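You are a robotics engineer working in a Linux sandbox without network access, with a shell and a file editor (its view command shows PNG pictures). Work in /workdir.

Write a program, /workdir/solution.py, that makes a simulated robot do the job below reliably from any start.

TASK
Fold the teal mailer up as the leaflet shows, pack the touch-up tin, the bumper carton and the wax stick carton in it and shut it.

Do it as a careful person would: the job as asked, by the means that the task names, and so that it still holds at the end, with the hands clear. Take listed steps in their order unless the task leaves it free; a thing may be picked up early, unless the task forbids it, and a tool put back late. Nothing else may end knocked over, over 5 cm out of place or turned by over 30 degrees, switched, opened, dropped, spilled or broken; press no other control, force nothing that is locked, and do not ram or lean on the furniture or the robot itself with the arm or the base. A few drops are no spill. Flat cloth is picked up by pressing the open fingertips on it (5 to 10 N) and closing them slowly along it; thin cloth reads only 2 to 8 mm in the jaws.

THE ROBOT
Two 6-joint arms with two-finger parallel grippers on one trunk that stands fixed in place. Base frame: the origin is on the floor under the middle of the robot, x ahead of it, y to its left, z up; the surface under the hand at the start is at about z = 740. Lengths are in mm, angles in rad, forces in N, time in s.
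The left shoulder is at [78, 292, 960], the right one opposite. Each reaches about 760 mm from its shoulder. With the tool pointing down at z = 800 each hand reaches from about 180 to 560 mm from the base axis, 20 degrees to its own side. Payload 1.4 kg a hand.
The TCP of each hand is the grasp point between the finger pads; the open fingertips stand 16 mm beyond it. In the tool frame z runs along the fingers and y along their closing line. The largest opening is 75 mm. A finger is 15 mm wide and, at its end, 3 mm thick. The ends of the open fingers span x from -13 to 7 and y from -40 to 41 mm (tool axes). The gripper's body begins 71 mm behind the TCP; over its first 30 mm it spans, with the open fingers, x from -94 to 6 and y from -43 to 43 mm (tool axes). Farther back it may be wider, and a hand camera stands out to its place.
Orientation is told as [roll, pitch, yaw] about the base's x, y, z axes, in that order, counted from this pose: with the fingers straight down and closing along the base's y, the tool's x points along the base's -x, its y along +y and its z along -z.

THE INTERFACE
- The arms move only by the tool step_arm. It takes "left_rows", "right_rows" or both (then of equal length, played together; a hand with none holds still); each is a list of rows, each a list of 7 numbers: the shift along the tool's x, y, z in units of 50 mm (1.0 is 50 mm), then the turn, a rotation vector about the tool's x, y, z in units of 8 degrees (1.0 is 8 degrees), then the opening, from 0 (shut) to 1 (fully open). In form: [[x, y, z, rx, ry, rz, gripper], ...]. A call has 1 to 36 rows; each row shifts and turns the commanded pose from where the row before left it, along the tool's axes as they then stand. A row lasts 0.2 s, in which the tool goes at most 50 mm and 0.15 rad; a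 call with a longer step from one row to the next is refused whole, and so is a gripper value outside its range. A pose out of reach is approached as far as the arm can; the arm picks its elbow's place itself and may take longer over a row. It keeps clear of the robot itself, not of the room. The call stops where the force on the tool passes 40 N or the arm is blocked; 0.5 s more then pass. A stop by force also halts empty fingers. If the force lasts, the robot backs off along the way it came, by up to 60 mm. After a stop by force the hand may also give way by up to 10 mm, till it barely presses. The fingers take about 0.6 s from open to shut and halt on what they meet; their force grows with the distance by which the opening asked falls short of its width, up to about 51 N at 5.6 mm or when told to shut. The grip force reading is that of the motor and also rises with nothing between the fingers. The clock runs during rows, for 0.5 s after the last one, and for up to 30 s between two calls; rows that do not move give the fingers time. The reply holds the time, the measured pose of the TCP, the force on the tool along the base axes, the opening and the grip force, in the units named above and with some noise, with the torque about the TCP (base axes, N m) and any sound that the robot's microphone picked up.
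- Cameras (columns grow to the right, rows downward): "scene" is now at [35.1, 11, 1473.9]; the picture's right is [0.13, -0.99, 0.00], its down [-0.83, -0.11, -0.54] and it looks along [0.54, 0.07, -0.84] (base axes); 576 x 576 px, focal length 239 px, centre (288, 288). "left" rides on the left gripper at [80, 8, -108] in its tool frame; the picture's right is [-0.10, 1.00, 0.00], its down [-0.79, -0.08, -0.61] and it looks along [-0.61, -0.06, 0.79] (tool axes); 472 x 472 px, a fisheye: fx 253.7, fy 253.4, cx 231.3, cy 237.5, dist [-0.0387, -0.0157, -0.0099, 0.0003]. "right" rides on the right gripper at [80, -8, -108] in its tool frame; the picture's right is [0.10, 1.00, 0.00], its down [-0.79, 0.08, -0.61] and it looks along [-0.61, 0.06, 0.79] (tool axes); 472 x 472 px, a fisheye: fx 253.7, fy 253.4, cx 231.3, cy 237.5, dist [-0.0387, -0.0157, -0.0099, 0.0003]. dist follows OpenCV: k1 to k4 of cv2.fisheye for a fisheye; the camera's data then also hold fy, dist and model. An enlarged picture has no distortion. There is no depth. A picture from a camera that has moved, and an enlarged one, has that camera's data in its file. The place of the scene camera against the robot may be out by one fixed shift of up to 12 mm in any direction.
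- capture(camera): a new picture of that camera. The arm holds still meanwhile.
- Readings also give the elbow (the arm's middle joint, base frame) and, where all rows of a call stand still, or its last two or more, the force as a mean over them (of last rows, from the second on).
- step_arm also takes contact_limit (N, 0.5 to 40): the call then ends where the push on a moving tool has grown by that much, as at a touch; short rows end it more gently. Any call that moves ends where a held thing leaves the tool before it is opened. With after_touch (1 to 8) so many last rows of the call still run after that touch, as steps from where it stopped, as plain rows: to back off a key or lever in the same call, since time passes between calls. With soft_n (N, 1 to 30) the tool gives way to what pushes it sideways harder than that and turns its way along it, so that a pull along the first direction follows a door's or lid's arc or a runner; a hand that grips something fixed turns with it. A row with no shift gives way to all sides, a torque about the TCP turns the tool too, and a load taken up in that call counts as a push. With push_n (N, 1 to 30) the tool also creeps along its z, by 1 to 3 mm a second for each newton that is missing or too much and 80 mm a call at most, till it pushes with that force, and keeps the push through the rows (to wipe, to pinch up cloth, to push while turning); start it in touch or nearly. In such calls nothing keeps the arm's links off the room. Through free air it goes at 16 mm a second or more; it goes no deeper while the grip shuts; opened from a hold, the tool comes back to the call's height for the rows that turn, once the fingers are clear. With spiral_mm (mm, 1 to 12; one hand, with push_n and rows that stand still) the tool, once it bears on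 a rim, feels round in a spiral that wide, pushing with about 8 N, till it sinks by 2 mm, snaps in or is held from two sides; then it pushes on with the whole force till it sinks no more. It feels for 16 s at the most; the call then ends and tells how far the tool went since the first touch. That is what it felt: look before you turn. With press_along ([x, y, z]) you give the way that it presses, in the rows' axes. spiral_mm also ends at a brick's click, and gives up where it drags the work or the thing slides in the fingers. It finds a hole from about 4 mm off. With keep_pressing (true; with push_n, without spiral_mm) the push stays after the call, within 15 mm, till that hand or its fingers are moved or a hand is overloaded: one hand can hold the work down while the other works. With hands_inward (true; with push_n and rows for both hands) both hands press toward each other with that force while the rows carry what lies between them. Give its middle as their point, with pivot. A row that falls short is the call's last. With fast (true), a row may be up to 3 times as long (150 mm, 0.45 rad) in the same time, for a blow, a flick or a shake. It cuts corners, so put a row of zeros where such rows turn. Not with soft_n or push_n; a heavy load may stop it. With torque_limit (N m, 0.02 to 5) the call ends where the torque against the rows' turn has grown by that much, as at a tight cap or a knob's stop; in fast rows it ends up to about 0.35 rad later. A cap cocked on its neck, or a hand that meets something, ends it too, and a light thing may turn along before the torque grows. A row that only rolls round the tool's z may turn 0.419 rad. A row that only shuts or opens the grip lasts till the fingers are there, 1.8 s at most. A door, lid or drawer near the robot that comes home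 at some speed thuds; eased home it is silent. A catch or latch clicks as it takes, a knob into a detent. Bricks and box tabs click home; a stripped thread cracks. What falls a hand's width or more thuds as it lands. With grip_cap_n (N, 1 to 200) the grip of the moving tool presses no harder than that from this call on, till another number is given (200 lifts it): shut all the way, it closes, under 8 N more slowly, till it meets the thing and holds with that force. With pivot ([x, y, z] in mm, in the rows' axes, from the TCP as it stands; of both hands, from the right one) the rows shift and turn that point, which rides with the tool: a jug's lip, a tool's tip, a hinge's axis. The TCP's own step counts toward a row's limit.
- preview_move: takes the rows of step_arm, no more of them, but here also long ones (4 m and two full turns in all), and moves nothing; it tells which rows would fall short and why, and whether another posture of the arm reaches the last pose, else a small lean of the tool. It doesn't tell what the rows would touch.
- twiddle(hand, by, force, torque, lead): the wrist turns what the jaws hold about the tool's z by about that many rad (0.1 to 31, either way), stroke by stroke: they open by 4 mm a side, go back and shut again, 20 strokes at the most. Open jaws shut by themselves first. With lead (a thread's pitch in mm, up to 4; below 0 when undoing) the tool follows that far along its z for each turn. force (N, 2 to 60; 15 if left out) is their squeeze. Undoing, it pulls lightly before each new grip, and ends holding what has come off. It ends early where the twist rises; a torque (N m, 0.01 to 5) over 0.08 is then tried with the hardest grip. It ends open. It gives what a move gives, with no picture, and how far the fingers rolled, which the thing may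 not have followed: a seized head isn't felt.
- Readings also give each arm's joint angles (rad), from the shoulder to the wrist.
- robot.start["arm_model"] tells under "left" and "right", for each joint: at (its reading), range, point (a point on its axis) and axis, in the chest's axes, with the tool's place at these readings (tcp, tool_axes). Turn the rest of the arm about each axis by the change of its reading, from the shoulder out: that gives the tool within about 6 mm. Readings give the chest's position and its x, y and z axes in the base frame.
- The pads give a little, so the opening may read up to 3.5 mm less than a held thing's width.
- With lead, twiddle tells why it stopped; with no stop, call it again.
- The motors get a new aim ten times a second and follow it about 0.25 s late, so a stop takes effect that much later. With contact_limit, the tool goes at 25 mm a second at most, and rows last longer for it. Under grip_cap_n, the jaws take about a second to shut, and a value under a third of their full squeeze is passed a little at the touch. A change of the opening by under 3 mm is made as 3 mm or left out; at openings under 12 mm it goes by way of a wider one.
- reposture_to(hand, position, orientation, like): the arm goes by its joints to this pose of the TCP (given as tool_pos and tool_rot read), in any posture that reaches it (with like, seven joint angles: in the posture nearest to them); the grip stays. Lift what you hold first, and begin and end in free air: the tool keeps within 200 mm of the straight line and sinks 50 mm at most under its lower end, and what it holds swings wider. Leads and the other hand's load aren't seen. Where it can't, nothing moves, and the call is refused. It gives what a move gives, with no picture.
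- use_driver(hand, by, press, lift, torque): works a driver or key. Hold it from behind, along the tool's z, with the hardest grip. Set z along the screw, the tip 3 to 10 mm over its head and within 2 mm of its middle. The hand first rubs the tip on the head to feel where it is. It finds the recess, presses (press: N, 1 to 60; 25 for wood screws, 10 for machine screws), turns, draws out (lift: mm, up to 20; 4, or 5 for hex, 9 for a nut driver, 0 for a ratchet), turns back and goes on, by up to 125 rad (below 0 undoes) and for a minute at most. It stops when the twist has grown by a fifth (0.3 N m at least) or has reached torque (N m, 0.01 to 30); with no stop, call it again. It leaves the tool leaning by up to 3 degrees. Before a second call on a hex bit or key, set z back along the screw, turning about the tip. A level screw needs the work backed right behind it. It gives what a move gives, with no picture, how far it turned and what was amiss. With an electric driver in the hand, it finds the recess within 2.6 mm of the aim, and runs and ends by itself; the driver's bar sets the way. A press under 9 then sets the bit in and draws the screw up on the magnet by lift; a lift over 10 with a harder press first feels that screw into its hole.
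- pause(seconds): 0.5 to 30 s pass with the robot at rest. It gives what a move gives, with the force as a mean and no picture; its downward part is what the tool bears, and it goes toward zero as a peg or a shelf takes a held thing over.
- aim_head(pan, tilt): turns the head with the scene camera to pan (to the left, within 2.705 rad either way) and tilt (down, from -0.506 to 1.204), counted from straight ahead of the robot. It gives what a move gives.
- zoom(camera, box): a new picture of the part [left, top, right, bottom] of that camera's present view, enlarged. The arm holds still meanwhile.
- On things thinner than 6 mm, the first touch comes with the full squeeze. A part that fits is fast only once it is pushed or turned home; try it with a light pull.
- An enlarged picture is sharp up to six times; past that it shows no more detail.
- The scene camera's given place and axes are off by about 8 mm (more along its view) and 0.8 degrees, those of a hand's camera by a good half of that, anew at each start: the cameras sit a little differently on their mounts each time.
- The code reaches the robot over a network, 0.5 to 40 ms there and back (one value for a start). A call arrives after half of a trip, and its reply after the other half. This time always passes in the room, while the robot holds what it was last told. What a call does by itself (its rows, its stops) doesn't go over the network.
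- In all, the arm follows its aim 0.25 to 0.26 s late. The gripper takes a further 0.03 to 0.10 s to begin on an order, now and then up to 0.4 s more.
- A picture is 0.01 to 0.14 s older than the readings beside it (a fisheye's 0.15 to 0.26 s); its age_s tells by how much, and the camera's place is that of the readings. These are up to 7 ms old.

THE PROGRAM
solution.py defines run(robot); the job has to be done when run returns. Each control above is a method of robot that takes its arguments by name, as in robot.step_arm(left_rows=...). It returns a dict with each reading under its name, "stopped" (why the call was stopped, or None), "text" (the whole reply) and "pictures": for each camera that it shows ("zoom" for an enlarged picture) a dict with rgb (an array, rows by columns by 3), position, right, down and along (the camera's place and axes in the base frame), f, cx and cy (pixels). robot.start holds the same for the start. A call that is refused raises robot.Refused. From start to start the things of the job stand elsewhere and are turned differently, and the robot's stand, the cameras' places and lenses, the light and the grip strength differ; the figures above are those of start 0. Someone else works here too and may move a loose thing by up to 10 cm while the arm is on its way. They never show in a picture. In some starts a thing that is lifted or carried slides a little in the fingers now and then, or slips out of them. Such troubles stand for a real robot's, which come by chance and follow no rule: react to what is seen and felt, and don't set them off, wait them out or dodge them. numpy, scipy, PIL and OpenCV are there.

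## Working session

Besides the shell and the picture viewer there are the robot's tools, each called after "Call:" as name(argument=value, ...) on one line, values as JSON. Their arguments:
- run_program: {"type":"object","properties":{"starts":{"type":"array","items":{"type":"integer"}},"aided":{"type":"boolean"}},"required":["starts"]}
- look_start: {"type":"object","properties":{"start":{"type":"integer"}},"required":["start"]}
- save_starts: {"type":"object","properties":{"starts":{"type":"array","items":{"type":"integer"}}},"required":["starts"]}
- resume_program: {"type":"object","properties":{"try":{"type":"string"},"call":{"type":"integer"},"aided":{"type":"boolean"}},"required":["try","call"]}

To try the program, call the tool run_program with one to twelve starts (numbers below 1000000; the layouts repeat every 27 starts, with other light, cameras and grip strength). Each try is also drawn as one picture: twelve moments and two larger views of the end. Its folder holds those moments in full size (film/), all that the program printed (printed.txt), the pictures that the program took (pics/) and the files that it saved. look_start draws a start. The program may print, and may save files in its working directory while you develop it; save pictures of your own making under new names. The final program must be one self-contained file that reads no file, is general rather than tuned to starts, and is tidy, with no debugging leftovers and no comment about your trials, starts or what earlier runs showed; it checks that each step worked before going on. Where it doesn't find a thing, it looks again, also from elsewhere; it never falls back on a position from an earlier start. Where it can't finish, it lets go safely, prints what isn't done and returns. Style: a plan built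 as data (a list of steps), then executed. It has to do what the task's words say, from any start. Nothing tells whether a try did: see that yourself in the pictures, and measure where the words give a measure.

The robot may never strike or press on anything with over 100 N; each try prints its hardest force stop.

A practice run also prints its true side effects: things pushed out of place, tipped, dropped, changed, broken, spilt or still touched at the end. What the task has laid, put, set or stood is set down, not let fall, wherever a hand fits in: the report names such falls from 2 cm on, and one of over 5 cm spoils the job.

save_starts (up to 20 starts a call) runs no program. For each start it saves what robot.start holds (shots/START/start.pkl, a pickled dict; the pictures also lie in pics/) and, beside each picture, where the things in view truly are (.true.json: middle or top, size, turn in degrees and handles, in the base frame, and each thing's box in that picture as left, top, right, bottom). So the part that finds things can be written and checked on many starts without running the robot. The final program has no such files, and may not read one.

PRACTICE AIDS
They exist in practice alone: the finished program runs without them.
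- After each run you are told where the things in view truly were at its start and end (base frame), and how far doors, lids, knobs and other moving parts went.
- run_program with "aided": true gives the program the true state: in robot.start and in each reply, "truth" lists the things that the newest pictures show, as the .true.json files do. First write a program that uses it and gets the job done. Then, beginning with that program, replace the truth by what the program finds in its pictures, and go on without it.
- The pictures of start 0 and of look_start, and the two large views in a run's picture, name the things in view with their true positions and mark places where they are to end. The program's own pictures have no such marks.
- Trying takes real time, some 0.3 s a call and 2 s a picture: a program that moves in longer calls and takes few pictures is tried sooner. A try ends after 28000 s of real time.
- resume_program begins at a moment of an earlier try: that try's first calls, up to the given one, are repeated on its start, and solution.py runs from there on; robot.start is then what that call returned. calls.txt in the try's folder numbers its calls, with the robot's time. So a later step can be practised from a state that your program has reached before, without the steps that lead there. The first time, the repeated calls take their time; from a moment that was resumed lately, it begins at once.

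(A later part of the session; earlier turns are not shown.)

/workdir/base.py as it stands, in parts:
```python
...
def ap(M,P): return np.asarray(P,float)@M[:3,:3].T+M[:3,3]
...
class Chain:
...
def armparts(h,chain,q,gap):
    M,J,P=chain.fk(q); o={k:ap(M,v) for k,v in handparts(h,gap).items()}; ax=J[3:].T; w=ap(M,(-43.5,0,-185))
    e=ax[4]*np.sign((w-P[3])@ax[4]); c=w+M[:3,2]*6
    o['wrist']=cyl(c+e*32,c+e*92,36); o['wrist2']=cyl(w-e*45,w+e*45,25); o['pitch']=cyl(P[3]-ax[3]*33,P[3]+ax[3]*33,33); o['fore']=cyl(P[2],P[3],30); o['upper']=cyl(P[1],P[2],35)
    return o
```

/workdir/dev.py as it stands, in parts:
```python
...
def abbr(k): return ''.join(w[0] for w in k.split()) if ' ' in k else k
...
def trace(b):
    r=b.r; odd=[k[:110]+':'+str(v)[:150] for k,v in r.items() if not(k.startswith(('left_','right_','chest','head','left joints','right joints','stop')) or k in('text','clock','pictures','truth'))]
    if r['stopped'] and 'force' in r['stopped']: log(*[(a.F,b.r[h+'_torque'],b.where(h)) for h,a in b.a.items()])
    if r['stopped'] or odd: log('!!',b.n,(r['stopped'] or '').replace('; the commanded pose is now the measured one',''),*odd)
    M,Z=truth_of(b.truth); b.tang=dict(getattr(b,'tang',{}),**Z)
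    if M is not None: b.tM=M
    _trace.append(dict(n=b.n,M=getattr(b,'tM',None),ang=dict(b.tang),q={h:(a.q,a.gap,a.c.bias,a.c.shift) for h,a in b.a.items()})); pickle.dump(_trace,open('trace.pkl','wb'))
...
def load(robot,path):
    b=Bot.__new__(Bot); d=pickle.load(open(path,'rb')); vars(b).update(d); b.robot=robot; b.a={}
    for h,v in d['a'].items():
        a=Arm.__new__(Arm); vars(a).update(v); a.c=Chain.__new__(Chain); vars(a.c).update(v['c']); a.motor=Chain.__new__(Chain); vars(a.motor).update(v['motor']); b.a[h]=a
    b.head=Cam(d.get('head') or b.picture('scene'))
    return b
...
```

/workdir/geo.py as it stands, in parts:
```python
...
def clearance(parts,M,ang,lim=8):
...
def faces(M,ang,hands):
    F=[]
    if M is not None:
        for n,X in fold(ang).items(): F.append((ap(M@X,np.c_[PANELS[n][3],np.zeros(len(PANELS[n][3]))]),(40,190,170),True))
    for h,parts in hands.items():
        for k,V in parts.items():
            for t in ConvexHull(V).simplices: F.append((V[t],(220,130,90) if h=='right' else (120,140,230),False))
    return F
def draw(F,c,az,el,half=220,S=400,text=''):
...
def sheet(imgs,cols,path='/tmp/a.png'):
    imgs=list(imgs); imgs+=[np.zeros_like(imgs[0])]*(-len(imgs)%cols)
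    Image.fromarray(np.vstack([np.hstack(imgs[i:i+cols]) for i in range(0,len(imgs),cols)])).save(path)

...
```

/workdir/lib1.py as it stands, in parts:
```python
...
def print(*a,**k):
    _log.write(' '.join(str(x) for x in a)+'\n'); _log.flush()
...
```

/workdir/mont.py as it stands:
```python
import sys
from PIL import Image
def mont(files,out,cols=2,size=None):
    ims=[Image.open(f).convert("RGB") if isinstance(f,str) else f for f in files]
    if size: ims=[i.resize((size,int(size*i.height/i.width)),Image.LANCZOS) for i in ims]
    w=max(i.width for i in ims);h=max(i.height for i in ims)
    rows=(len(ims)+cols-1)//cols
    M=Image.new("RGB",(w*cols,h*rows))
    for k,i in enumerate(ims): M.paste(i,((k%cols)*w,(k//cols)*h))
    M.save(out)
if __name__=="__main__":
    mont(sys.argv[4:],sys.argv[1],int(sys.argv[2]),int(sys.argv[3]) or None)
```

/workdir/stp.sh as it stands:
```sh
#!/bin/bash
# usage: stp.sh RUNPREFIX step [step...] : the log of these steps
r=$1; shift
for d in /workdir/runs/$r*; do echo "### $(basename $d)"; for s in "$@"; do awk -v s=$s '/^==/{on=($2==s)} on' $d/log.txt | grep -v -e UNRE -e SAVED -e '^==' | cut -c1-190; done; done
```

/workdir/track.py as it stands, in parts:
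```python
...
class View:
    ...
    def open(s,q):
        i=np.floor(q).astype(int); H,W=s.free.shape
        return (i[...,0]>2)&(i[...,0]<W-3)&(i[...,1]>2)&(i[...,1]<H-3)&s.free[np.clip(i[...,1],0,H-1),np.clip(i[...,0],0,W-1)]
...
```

```bash
cd /workdir && for s in 2 3; do ./stp.sh 093_start$s back lean lbear leftlift sback; done | grep -v -e 'see . anchor' -e ' over ' ; ./stp.sh 093_start2 leftroll | head -9; for s in 0 1; do ./stp.sh 093_start$s back | grep -e '\] 2[0-9]' -e rest; done
```

```text
### 093_start2
[132] held [ 2.6 -0.4 25.6] m[406, 4, 742]-90 | l [210.4   0.2   0.4] e[ 0.4  0.2 -1.6] g50
[134] see r lid 198 0.76 [-0.9 -3.8 -0.5] rw:32/25
[136] 100 m[406, 4, 742]-90 back=95 lbe=-1 lid=3 | r [ 79.   46.7 117.1] e[ 1.   6.1 -1.9] g0
[137] 114 m[405, 4, 742]-90 back=112 | r [ 74.7  11.9 103.2] e[-3.3 -2.4 -3.9] g0
[138] 131 m[405, 4, 742]-90 back=128 | r [56.  -5.2 75.4] e[-6.   0.1 -3.3] g0
[139] 139 m[405, 4, 741]-90 back=134 lid=2 | r [42.4  0.3 59.2] e[-5.6  0.9  3. ] g0
[140] 142 m[405, 4, 741]-90 back=136 rbe=-2 | r [29.3 28.1 51.2] e[-10.7  15.8  10.3] g0
[141] 152 m[405, 4, 741]-90 back=144 lbe=-18 rbe=-18 | r [28.8 26.  20.8] e[-11.2  16.7 -11.6] g0
[142] 25.5 155 [ 6.8  2.5 18.2] m[405, 4, 741]-90 back=147 lbe=-23 rbe=-23 | r [28.7 25.7 18.8] e[-11.3  17.5 -12. ] g0
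[143] 26.5 157 [-2.9 -2.5 18.3] m[405, 4, 741]-90 back=148 lbe=-28 rbe=-28 | r [28.7 25.2 17.5] e[-11.3  17.  -13.2] g0
[144] 28 158 [ 1.2 -0.8 18.8] m[405, 4, 741]-90 lbe=-30 rbe=-30 | r [28.4 25.2 17. ] e[-11.6  17.  -13.7] g0
[145] 30 160 [-1.4 -1.9 20.8] m[405, 4, 741]-90 back=151 lbe=-37 rbe=-37 | r [28.7 24.2 15.8] e[-11.3  16.1 -15. ] g0
[149] see r rest 214 0.96 [-2.1  9.2  2.5] lbe:-42/-26
[149] rest m[403, 4, 742]-91 lbe=-26 rbe=-26
[151] see r wing 254 0.97 [ 2.3 -0.5 -3.7] lbe:-42/-26
[152] pushed m[403, 4, 743]-91 back=74 lid=-0 rw=21 | r [110.   83.2 126.4] e[-4.  -0.  -2.3] g0
[154] see r rest 292 0.97 [ 0.5 -0.9 -2.8] lbe:-42/-26
[154] rest m[403, 4, 743]-91
[210] held [-3.2 -1.  26.9] m[407, 1, 741]-88 front=85 | r [54.5 -5.7 -4. ] e[ 4.5 -5.7 -6. ] g75
[212] see l ear 207 0.92 [-1.  -1.  -0.2] rfe:90/93 rbe:90/92
[214] 8.257717315994633 m[407, 2, 741]-88 back=78 lbe=8 | l [145.4  62.6  28.1] e[ 2.1  0.2 -1.6] g0
[215] 90 m[407, 2, 741]-88 lbe=80 | l [110.   30.1  31.6] e[ 4.7 -1.  -5.5] g0
[216] 155 m[407, 2, 741]-88 back=67 lbe=155 | l [61.6 45.9 36.7] e[-2.6  4.7  2. ] g0
[219] see l rest 262 0.8 [-1.7 -0.6  0.1] rfe:90/93 rbe:90/92
[219] rest m[407, 2, 741]-88 lbe=89
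[235] held [-3.1 -3.3 26.2] m[406, 2, 741]-89 | r [ 61.1 -22.4  -0.7] e[ 1.1 -4.4 -2.7] g0
[238] see l lift 117 0.81 [-1.4 -1.7  0.7] front:80/84 lbe:86/89
[238] bend -1 m[406, 2, 741]-89
[240] in m[406, 2, 741]-89 | l [241.2  -6.3  -0.4] e[-6.3 -1.3  0.6] g75
[242] 19 m[406, 2, 741]-89 li=10 lt=10 | l [238.   -5.9  23.4] e[-5.8 -0.9 -0.1] g75
[243] 37 m[406, 2, 741]-89 li=27 lt=16 | l [223.8  -5.9  40.5] e[-9.3 -0.9 -3.1] g68
[244] 56 m[406, 2, 741]-89 li=43 lo=7 | l [199.7  -8.2  52.2] e[-16.8  -3.2  -7.1] g58
[248] see l lift 153 0.79 [-0.4  3.1  0.5] li:25/20 lt:0/3 front:82/84 lfe:86/88
[248] bend 26 m[406, 2, 741]-89 li=20 lo=0 lt=3
[251] see l wall 212 0.9 [ 2.5 -1.9  0.2] front:82/84 lfe:86/88
[257] pushed m[407, 0, 741]-90 back=60 lw=-2 lid=-2 | l [ 79.2  62.  120.5] e[ 1.2 -1.6  0.6] g0
[259] see l rest 285 0.92 [ 1.9 -2.  -0.6] lfe:86/88
[259] rest m[407, 0, 741]-90 back=67
### 093_start3
[119] held [ 1.9 -0.7 25.7] m[413, -1, 742]-91 | l [212.2   1.3   0.5] e[ 2.2  1.3 -1.5] g50
[121] see r lid 174 0.74 [-2.3 -6.1 -0.6] rw:32/24
[123] 100 m[413, -1, 741]-91 back=94 lbe=-1 lfe=1 lid=3 | r [ 79.4  46.1 118.5] e[ 1.4  5.5 -0.5] g0
[124] 114 m[413, -1, 742]-91 back=110 | r [ 76.7  13.7 106.2] e[-1.3 -0.6 -0.9] g0
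[125] 131 m[412, -1, 741]-91 back=127 | r [58.6 -6.8 77.5] e[-3.4 -1.5 -1.3] g0
[126] 139 m[412, -1, 741]-91 back=133 | r [46.6 -2.3 59.7] e[-1.4 -1.7  3.4] g0
[127] 142 m[413, -1, 741]-91 back=136 lbe=-2 lid=1 rbe=-2 | r [30.  31.5 48.2] e[-10.   19.3   7.3] g0
[128] 154 m[412, -1, 741]-91 back=143 lbe=-13 rbe=-13 | r [31.4 28.1 18.2] e[ -8.6  18.8 -14.2] g0
[129] 25.5 159 [ 5.3  1.3 17.2] m[412, -1, 741]-91 back=146 lbe=-22 rbe=-22 | r [31.4 27.3 15.5] e[ -8.6  19.1 -15.2] g0
[130] 26.5 160 [-0.3 -1.1 16.3] m[412, -1, 741]-91 back=147 lbe=-25 rbe=-25 | r [31.6 26.5 14.9] e[ -8.4  18.3 -15.8] g0
[131] 28 164 [ 7.4  1.6 19. ] m[412, -1, 741]-91 back=149 lbe=-30 rbe=-30 | r [31.5 26.2 13.2] e[ -8.5  18.  -17.5] g0
[132] 30 167 [ 6.1  2.9 20.2] m[412, -1, 741]-91 back=151 lbe=-38 rbe=-38 | r [31.8 25.1 11.7] e[ -8.2  16.9 -19. ] g0
[136] see r rest 183 0.79 [-1.4 12.5  2.5] rw:32/24 lbe:-39/-24
[136] rest m[408, -1, 742]-92 lbe=-24 rbe=-24
[138] see r wing 249 0.97 [ 3.1  2.  -3. ] lbe:-39/-24
[139] pushed m[408, -1, 743]-92 back=73 lid=-0 rw=21 | r [112.2  84.5 129.3] e[-1.8  0.6  0.6] g0
[141] see r rest 276 0.97 [ 0.6 -0.9 -3.2] lbe:-39/-24
[141] rest m[408, -1, 743]-92
[197] held [ 0.4 -0.5 25.3] m[406, -1, 741]-90 front=85 | r [53.4 -4.7 -2.5] e[ 3.4 -4.7 -4.5] g75
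[199] see l ear 201 0.92 [-2.8 -0.2 -1.8] rfe:90/92
[201] 10.600543159045174 m[406, -1, 741]-90 back=79 lbe=12 | l [145.2  60.7  28.3] e[ 2.3 -0.2 -1.8] g0
[202] 90 m[406, -1, 741]-90 lbe=79 | l [110.   29.9  33.1] e[ 4.6 -1.5 -4.3] g0
[203] 155 m[406, -1, 741]-90 back=67 lbe=149 | l [64.  45.  37.9] e[-0.2  3.4  3.1] g0
[206] see l rest 226 0.81 [-1.4 -2.9  1.1] rfe:90/92
[206] rest m[406, -1, 741]-90 lbe=85
[222] held [-2.5 -3.1 24.7] m[405, 0, 741]-91 | r [ 63.  -22.3  -1. ] e[ 3.  -4.3 -3. ] g0
[225] see l lift 155 0.87 [-1.2 -0.8  1.4] rfe:90/92 lbe:83/85
[225] bend 1 m[405, 0, 741]-91
[227] in m[405, 0, 741]-91 | l [241.2  -8.6   0.9] e[-6.3 -3.6  0.8] g75
[229] 19 m[405, 0, 741]-91 li=9 lt=9 | l [238.5  -7.6  23. ] e[-5.1 -2.6 -1.1] g75
[230] 38 m[405, 0, 741]-91 li=24 lt=15 | l [227.   -7.3  41.4] e[-5.9 -2.3 -2.5] g68
[231] 56 m[405, 0, 741]-91 li=49 lo=1 lt=14 | l [204.9  -7.9  56. ] e[-11.6  -2.9  -3.3] g57
[235] see l lift 205 0.86 [-0.5  2.6  0.3] rfe:90/92 li:26/23
[235] bend 28 m[405, 0, 741]-91 li=23 lo=0 lt=2
[238] see l wall 220 0.86 [ 0.7 -1.5 -1.2] rfe:90/92 lbe:83/85 lfe:87/89
[244] pushed m[414, -8, 741]-98 back=67 lw=-19 lid=-2 | l [ 78.3  62.5 120.2] e[ 0.3 -1.1  0.3] g0
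[246] see l rest 60 0.19 [0. 0. 0.] rfe:90/92 back:89/67 lw:0/-19 lfe:87/89
TROUBLE lost sight of the mailer
### 093_start2
[272] under m[411, -2, 741]-92 li=31 lo=7 lt=10 | l [190.4 -10.1   7.6] e[ 1.2 -2.1 -3.8] g0
[276] up [ 1.4 -0.3  0.1] m[411, -2, 741]-92 li=24 lo=55 lt=8 | l [149.8 -10.6  68.8] e[-3.9 -2.6 -4.2] g0
[280] upright [ 2.4 -0.2  0.7] m[411, -2, 741]-92 lbe=91 lfe=90 li=39 lo=90 lt=18 | l [88.4 -9.3 85.8] e[-0.8 -1.3 -1.4] g34
[283] (92, 17) m[411, -2, 741]-92 lbe=95 li=43 lt=52 | l [80.6 -6.6 73.8] e[-0.4  1.4 -1.7] g34
[287] (135, 22) m[411, -2, 741]-92 front=91 lbe=91 li=92 lo=89 lt=46 | l [78.9 -8.1 55.5] e[-1.  -0.1 -0.6] g26
[290] (141, 48) m[411, -2, 741]-92 lbe=89 li=104 lt=39 | l [65.2 -8.5 35.4] e[ 0.  -0.5  1.4] g39
[292] (163, 48) m[411, -2, 741]-92 li=115 lt=36 | l [79.6 -7.3 35.1] e[-1.4  0.7 10.2] g28
293 pinch [89.7, 39.5, 114.6, 89.5, 89.4] 91.2 67.6 [92.4 -6.4 36.8] 25.0 46.2 [ 1.8 -3.4  2.2]
[158] 25.5 167 [ 3.   0.6 20.6] m[409, 0, 741]-89 back=162 lbe=-75 rbe=-75 rw=29 | r [40.4 -8.7 19.8] e[ -1.9 -13.6 -12.7] g0
[162] see r rest 223 0.96 [-2.   3.8  2.1]
[162] rest m[408, 0, 742]-90 lbe=-43 rbe=-43 rw=28
[187] 25.5 166 [ 3.   1.5 21.2] m[410, 2, 741]-90 back=162 lbe=-77 rbe=-77 rw=27 | r [ 42.3 -10.7  20.5] e[ -1.5 -13.8 -12.8] g0
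[191] see r rest 218 0.96 [0.2 5.  1.6]
[191] rest m[409, 2, 742]-90 lbe=-43 rbe=-43
```

```bash
cd /workdir && cat > tc.py <<'E'
"""tc.py RUN call [call...] : clearances (and a sketch) of both arms against the true mailer"""
import sys,glob; import geo; from geo import *
d=glob.glob('/workdir/runs/'+sys.argv[1]+'*')[0]; tr={t['n']:t for t in pickle.load(open(d+'/trace.pkl','rb'))}; imgs=[]
for n in sys.argv[2:]:
    t=tr[int(n)]; hands={}
    for h,(q,gap,bias,shift) in t['q'].items():
        c=Chain(START['arm_model'][h]); c.bias=bias; c.shift=shift; hands[h]={k:v for k,v in armparts(h,c,q,gap).items() if k!='upper'}
        cl=clearance(hands[h],t['M'],t['ang'],15); print(n,h,(q/D).round(),*[f'{k[0]}/{abbr(k[1])}={cl[k]:.0f}' for k in sorted(cl,key=cl.get)[:7]])
    F=faces(t['M'],t['ang'],hands); imgs+=[draw(F,ap(t['M'],(0,0,90)),az,el,230,380,n) for az,el in((270,5),(200,30))]
sheet(imgs,4)
E
python3 tc.py 093_start2 139 140 141 142; python3 tc.py 088 198 | head -2;  python3 tc.py 093_start2 139 140 >/dev/null
```

```text
139 left [13. 45. 95. 41. 90. 11.] f-0/lt=-2 f-0/li=-2 f+0/li=-1 f-0/lo=4 f-1/lw=12 f-2/lw=13
139 right [32. 65. 45. 76. 73. -9.] f+0/lid=-3 f-0/lid=-1 f-0/back=5 f+0/back=6
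140 left [13. 45. 95. 41. 90. 11.] f-0/lt=-2 f-0/li=-2 f+0/li=-1 f-0/lo=4 f-1/lw=14 f-2/lw=14
140 right [32. 75. 26. 82. 75. -8.] f-0/back=9 f+0/back=9 f+0/lid=10
141 left [13. 45. 95. 41. 90. 11.] f-0/lt=-2 f-0/li=-2 f+0/li=-1 f-0/lo=4
141 right [32. 75. 33. 76. 75. -8.] f-0/back=-3 f+0/back=-2
142 left [13. 45. 95. 41. 90. 11.] f-0/lt=-2 f-0/li=-2 f+0/li=-1 f-0/lo=4
142 right [32. 75. 33. 75. 76. -8.] f-0/back=-3 f+0/back=-2 f-0/base=12Traceback (most recent call last):
  File "/workdir/tc.py", line 5, in <module>
    t=tr[int(n)]; hands={}
      ~~^^^^^^^^
KeyError: 198
```

View /tmp/a.png

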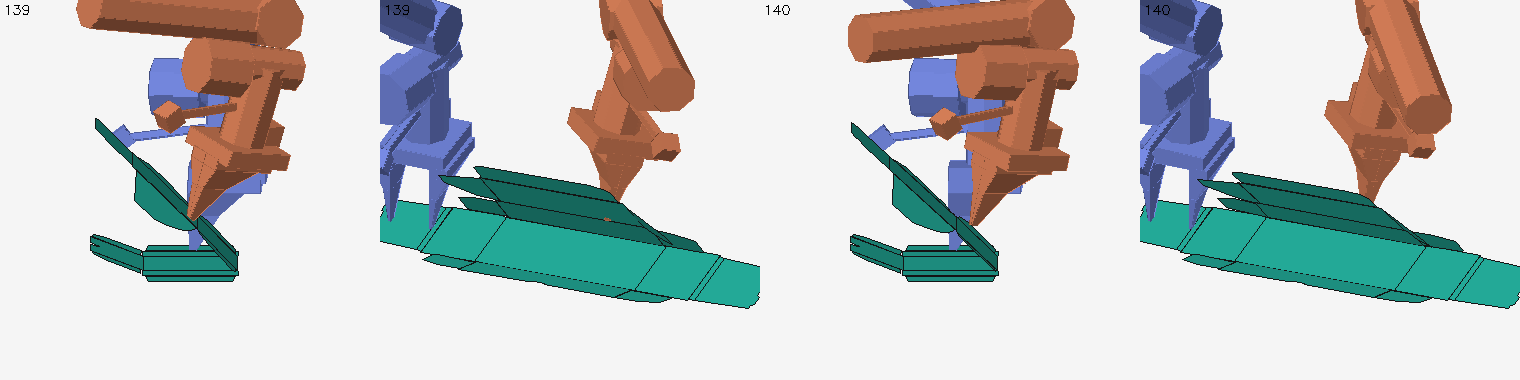

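```bash
cd /workdir && tail -22 runs/093_start5/log.txt | cut -c1-200; awk '/^== refind/{on=1} on' runs/093_start1/log.txt | grep -v -e 'tou\[4' | cut -c1-200; grep -h UNRE runs/093_start[0-4]/log.txt | awk '{print $2,$3}' | sort | uniq -c | sort -k3 -n | tail -20 | tr '\n' ';'; ls runs/093_start1/f*.png | tail -2; python3 tc.py 093_start5 46; rm -f /tmp/a.png; python3 mont.py /tmp/a.png 3 472 $(ls runs/093_start1/f0*.png | tail -2) $(ls runs/093_start1/film/*.png | tail -1)
```

```text
carry wax stick carton 30 [ 470. -440.]
find wax stick carton 0.4 (array([ 414.5, -199.1]), 62)
[25] glance tou[342, 491, 751]169 bum[532, -338, 750]-5 wax[410, -204, 749]-118
find wax stick carton 0.4 (array([ 415.2, -198.1]), 62)
[27] glance tou[342, 491, 751]169 bum[532, -338, 750]-5 wax[410, -204, 749]-118
[30] picked gap 27.4 tou[342, 491, 751]169 bum[532, -338, 750]-5 wax[408, -203, 789]-118
find wax stick carton 0.5 (array([ 468.6, -442. ]), 161)
[35] glance tou[342, 491, 751]169 bum[532, -338, 750]-5 wax[460, -437, 749]162
[38] survey tou[342, 491, 751]169 bum[532, -338, 750]-5 wax[460, -437, 749]162
find tin 0.4 (array([342.4, 483.8]), 1)
find wax stick carton 0.7 (array([ 468.1, -440.2]), 163)
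find bumper carton 2.3 (array([ 537.6, -340.6]), 178)
[40] see l locate 284 0.95 [-3.5 -2.8 -0.2]
[40] see l locate 284 0.95 [-0.   0.  -0.1]
[41] see r locate 264 0.93 [ 0.6 -0.4 -0.1]
[41] see r locate 264 0.93 [ 0.1  0.  -0.1]
[41] located [320.3 144.7] -59 foot 634 m[317, 143, 741]-59
[43] see l drag 257 0.95 [-0.2 -0.3  0.7]
[44] see r drag 195 0.93 [-1.2  0.4 -4.6]
(array([ 5.2, -3.6,  2.2]), [0.07, 0.0, 0.05], array([-90.5,  28.9,   6.4])) (array([ 0.1, -1. , -0.6]), [-0.02, -0.01, -0.01], array([ 275.2, -216.4,    0.1]))
!! 46 stopped in row 32 (right hand): the force on the tool passed its limit at 40 N (the readings are from after the stop)
TROUBLE a hand was held up
== refind
[404] survey tou[564, 318, 751]-70 bum[506, -394, 750]169 wax[714, -113, 749]85
find tin 0.6 (array([565.9, 323.5]), -6)
find wax stick carton 1.4 (array([ 720.2, -107.3]), 87)
find bumper carton 0.7 (array([ 512.3, -389.6]), 170)
[406] see l locate 159 0.85 [7.2 1.1 0.1]
[406] see l locate 161 0.86 [0.2 0.  0. ]
[407] see r locate 165 0.82 [-1.8 -0.2  0. ]
[407] see r locate 170 0.85 [-0.3 -0.   0. ]
[407] located [411.8  -0.2] -90 foot 834 m[412, 0, 741]-90 rbe=90
SAVED refind 407
== tin
find tin 0.3 (array([564.1, 324.2]), -1)
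[411] glance tou[564, 318, 751]-70 bum[506, -394, 750]169 wax[714, -113, 749]85
find tin 0.4 (array([563.2, 324.5]), -5)
[413] glance tou[564, 318, 751]-70 bum[506, -394, 750]169 wax[714, -113, 749]85
[417] picked gap 52.2 tou[558, 319, 785]-70 tilt1 bum[506, -394, 750]169 wax[714, -113, 749]85
[419] see l box 241 0.69 [-1.4 -2.9 -1.2]
[423] set m[412, 0, 741]-90 | l [52.4  5.5 17.6] e[ 1.4 -1.5  6. ] g63
find tin 9 False
[425] packed m[412, 0, 741]-90
SAVED tin 425
== wax
tow wax stick carton 55 [ 410. -320.]
find wax stick carton 1.3 (array([ 731.2, -113.2]), -97)
find wax stick carton 2.6 (array([ 735.1, -110.2]), 84)
!! 433 stopped in row 1 (right hand): the arm was blocked (hand on something outside)
TROUBLE a hand was held up
      1 right 2;      3 left 3;      3 right 3;      1 right 4;      2 left 4;      1 right 5;      3 right 6;      4 right 7;      1 right 8;      1 right 9;      1 right 10;      1 right 11;      1 right 12;      1 left 17;      1 left 20;runs/093_start1/f020.png
runs/093_start1/film.png
46 left [36. 53. 80. 49. 91. -9.] f-0/back=3 f+0/back=4
46 right [ 29.  25. 132.  24.  93. -16.] f-0/ri=4 f+0/ri=5
```

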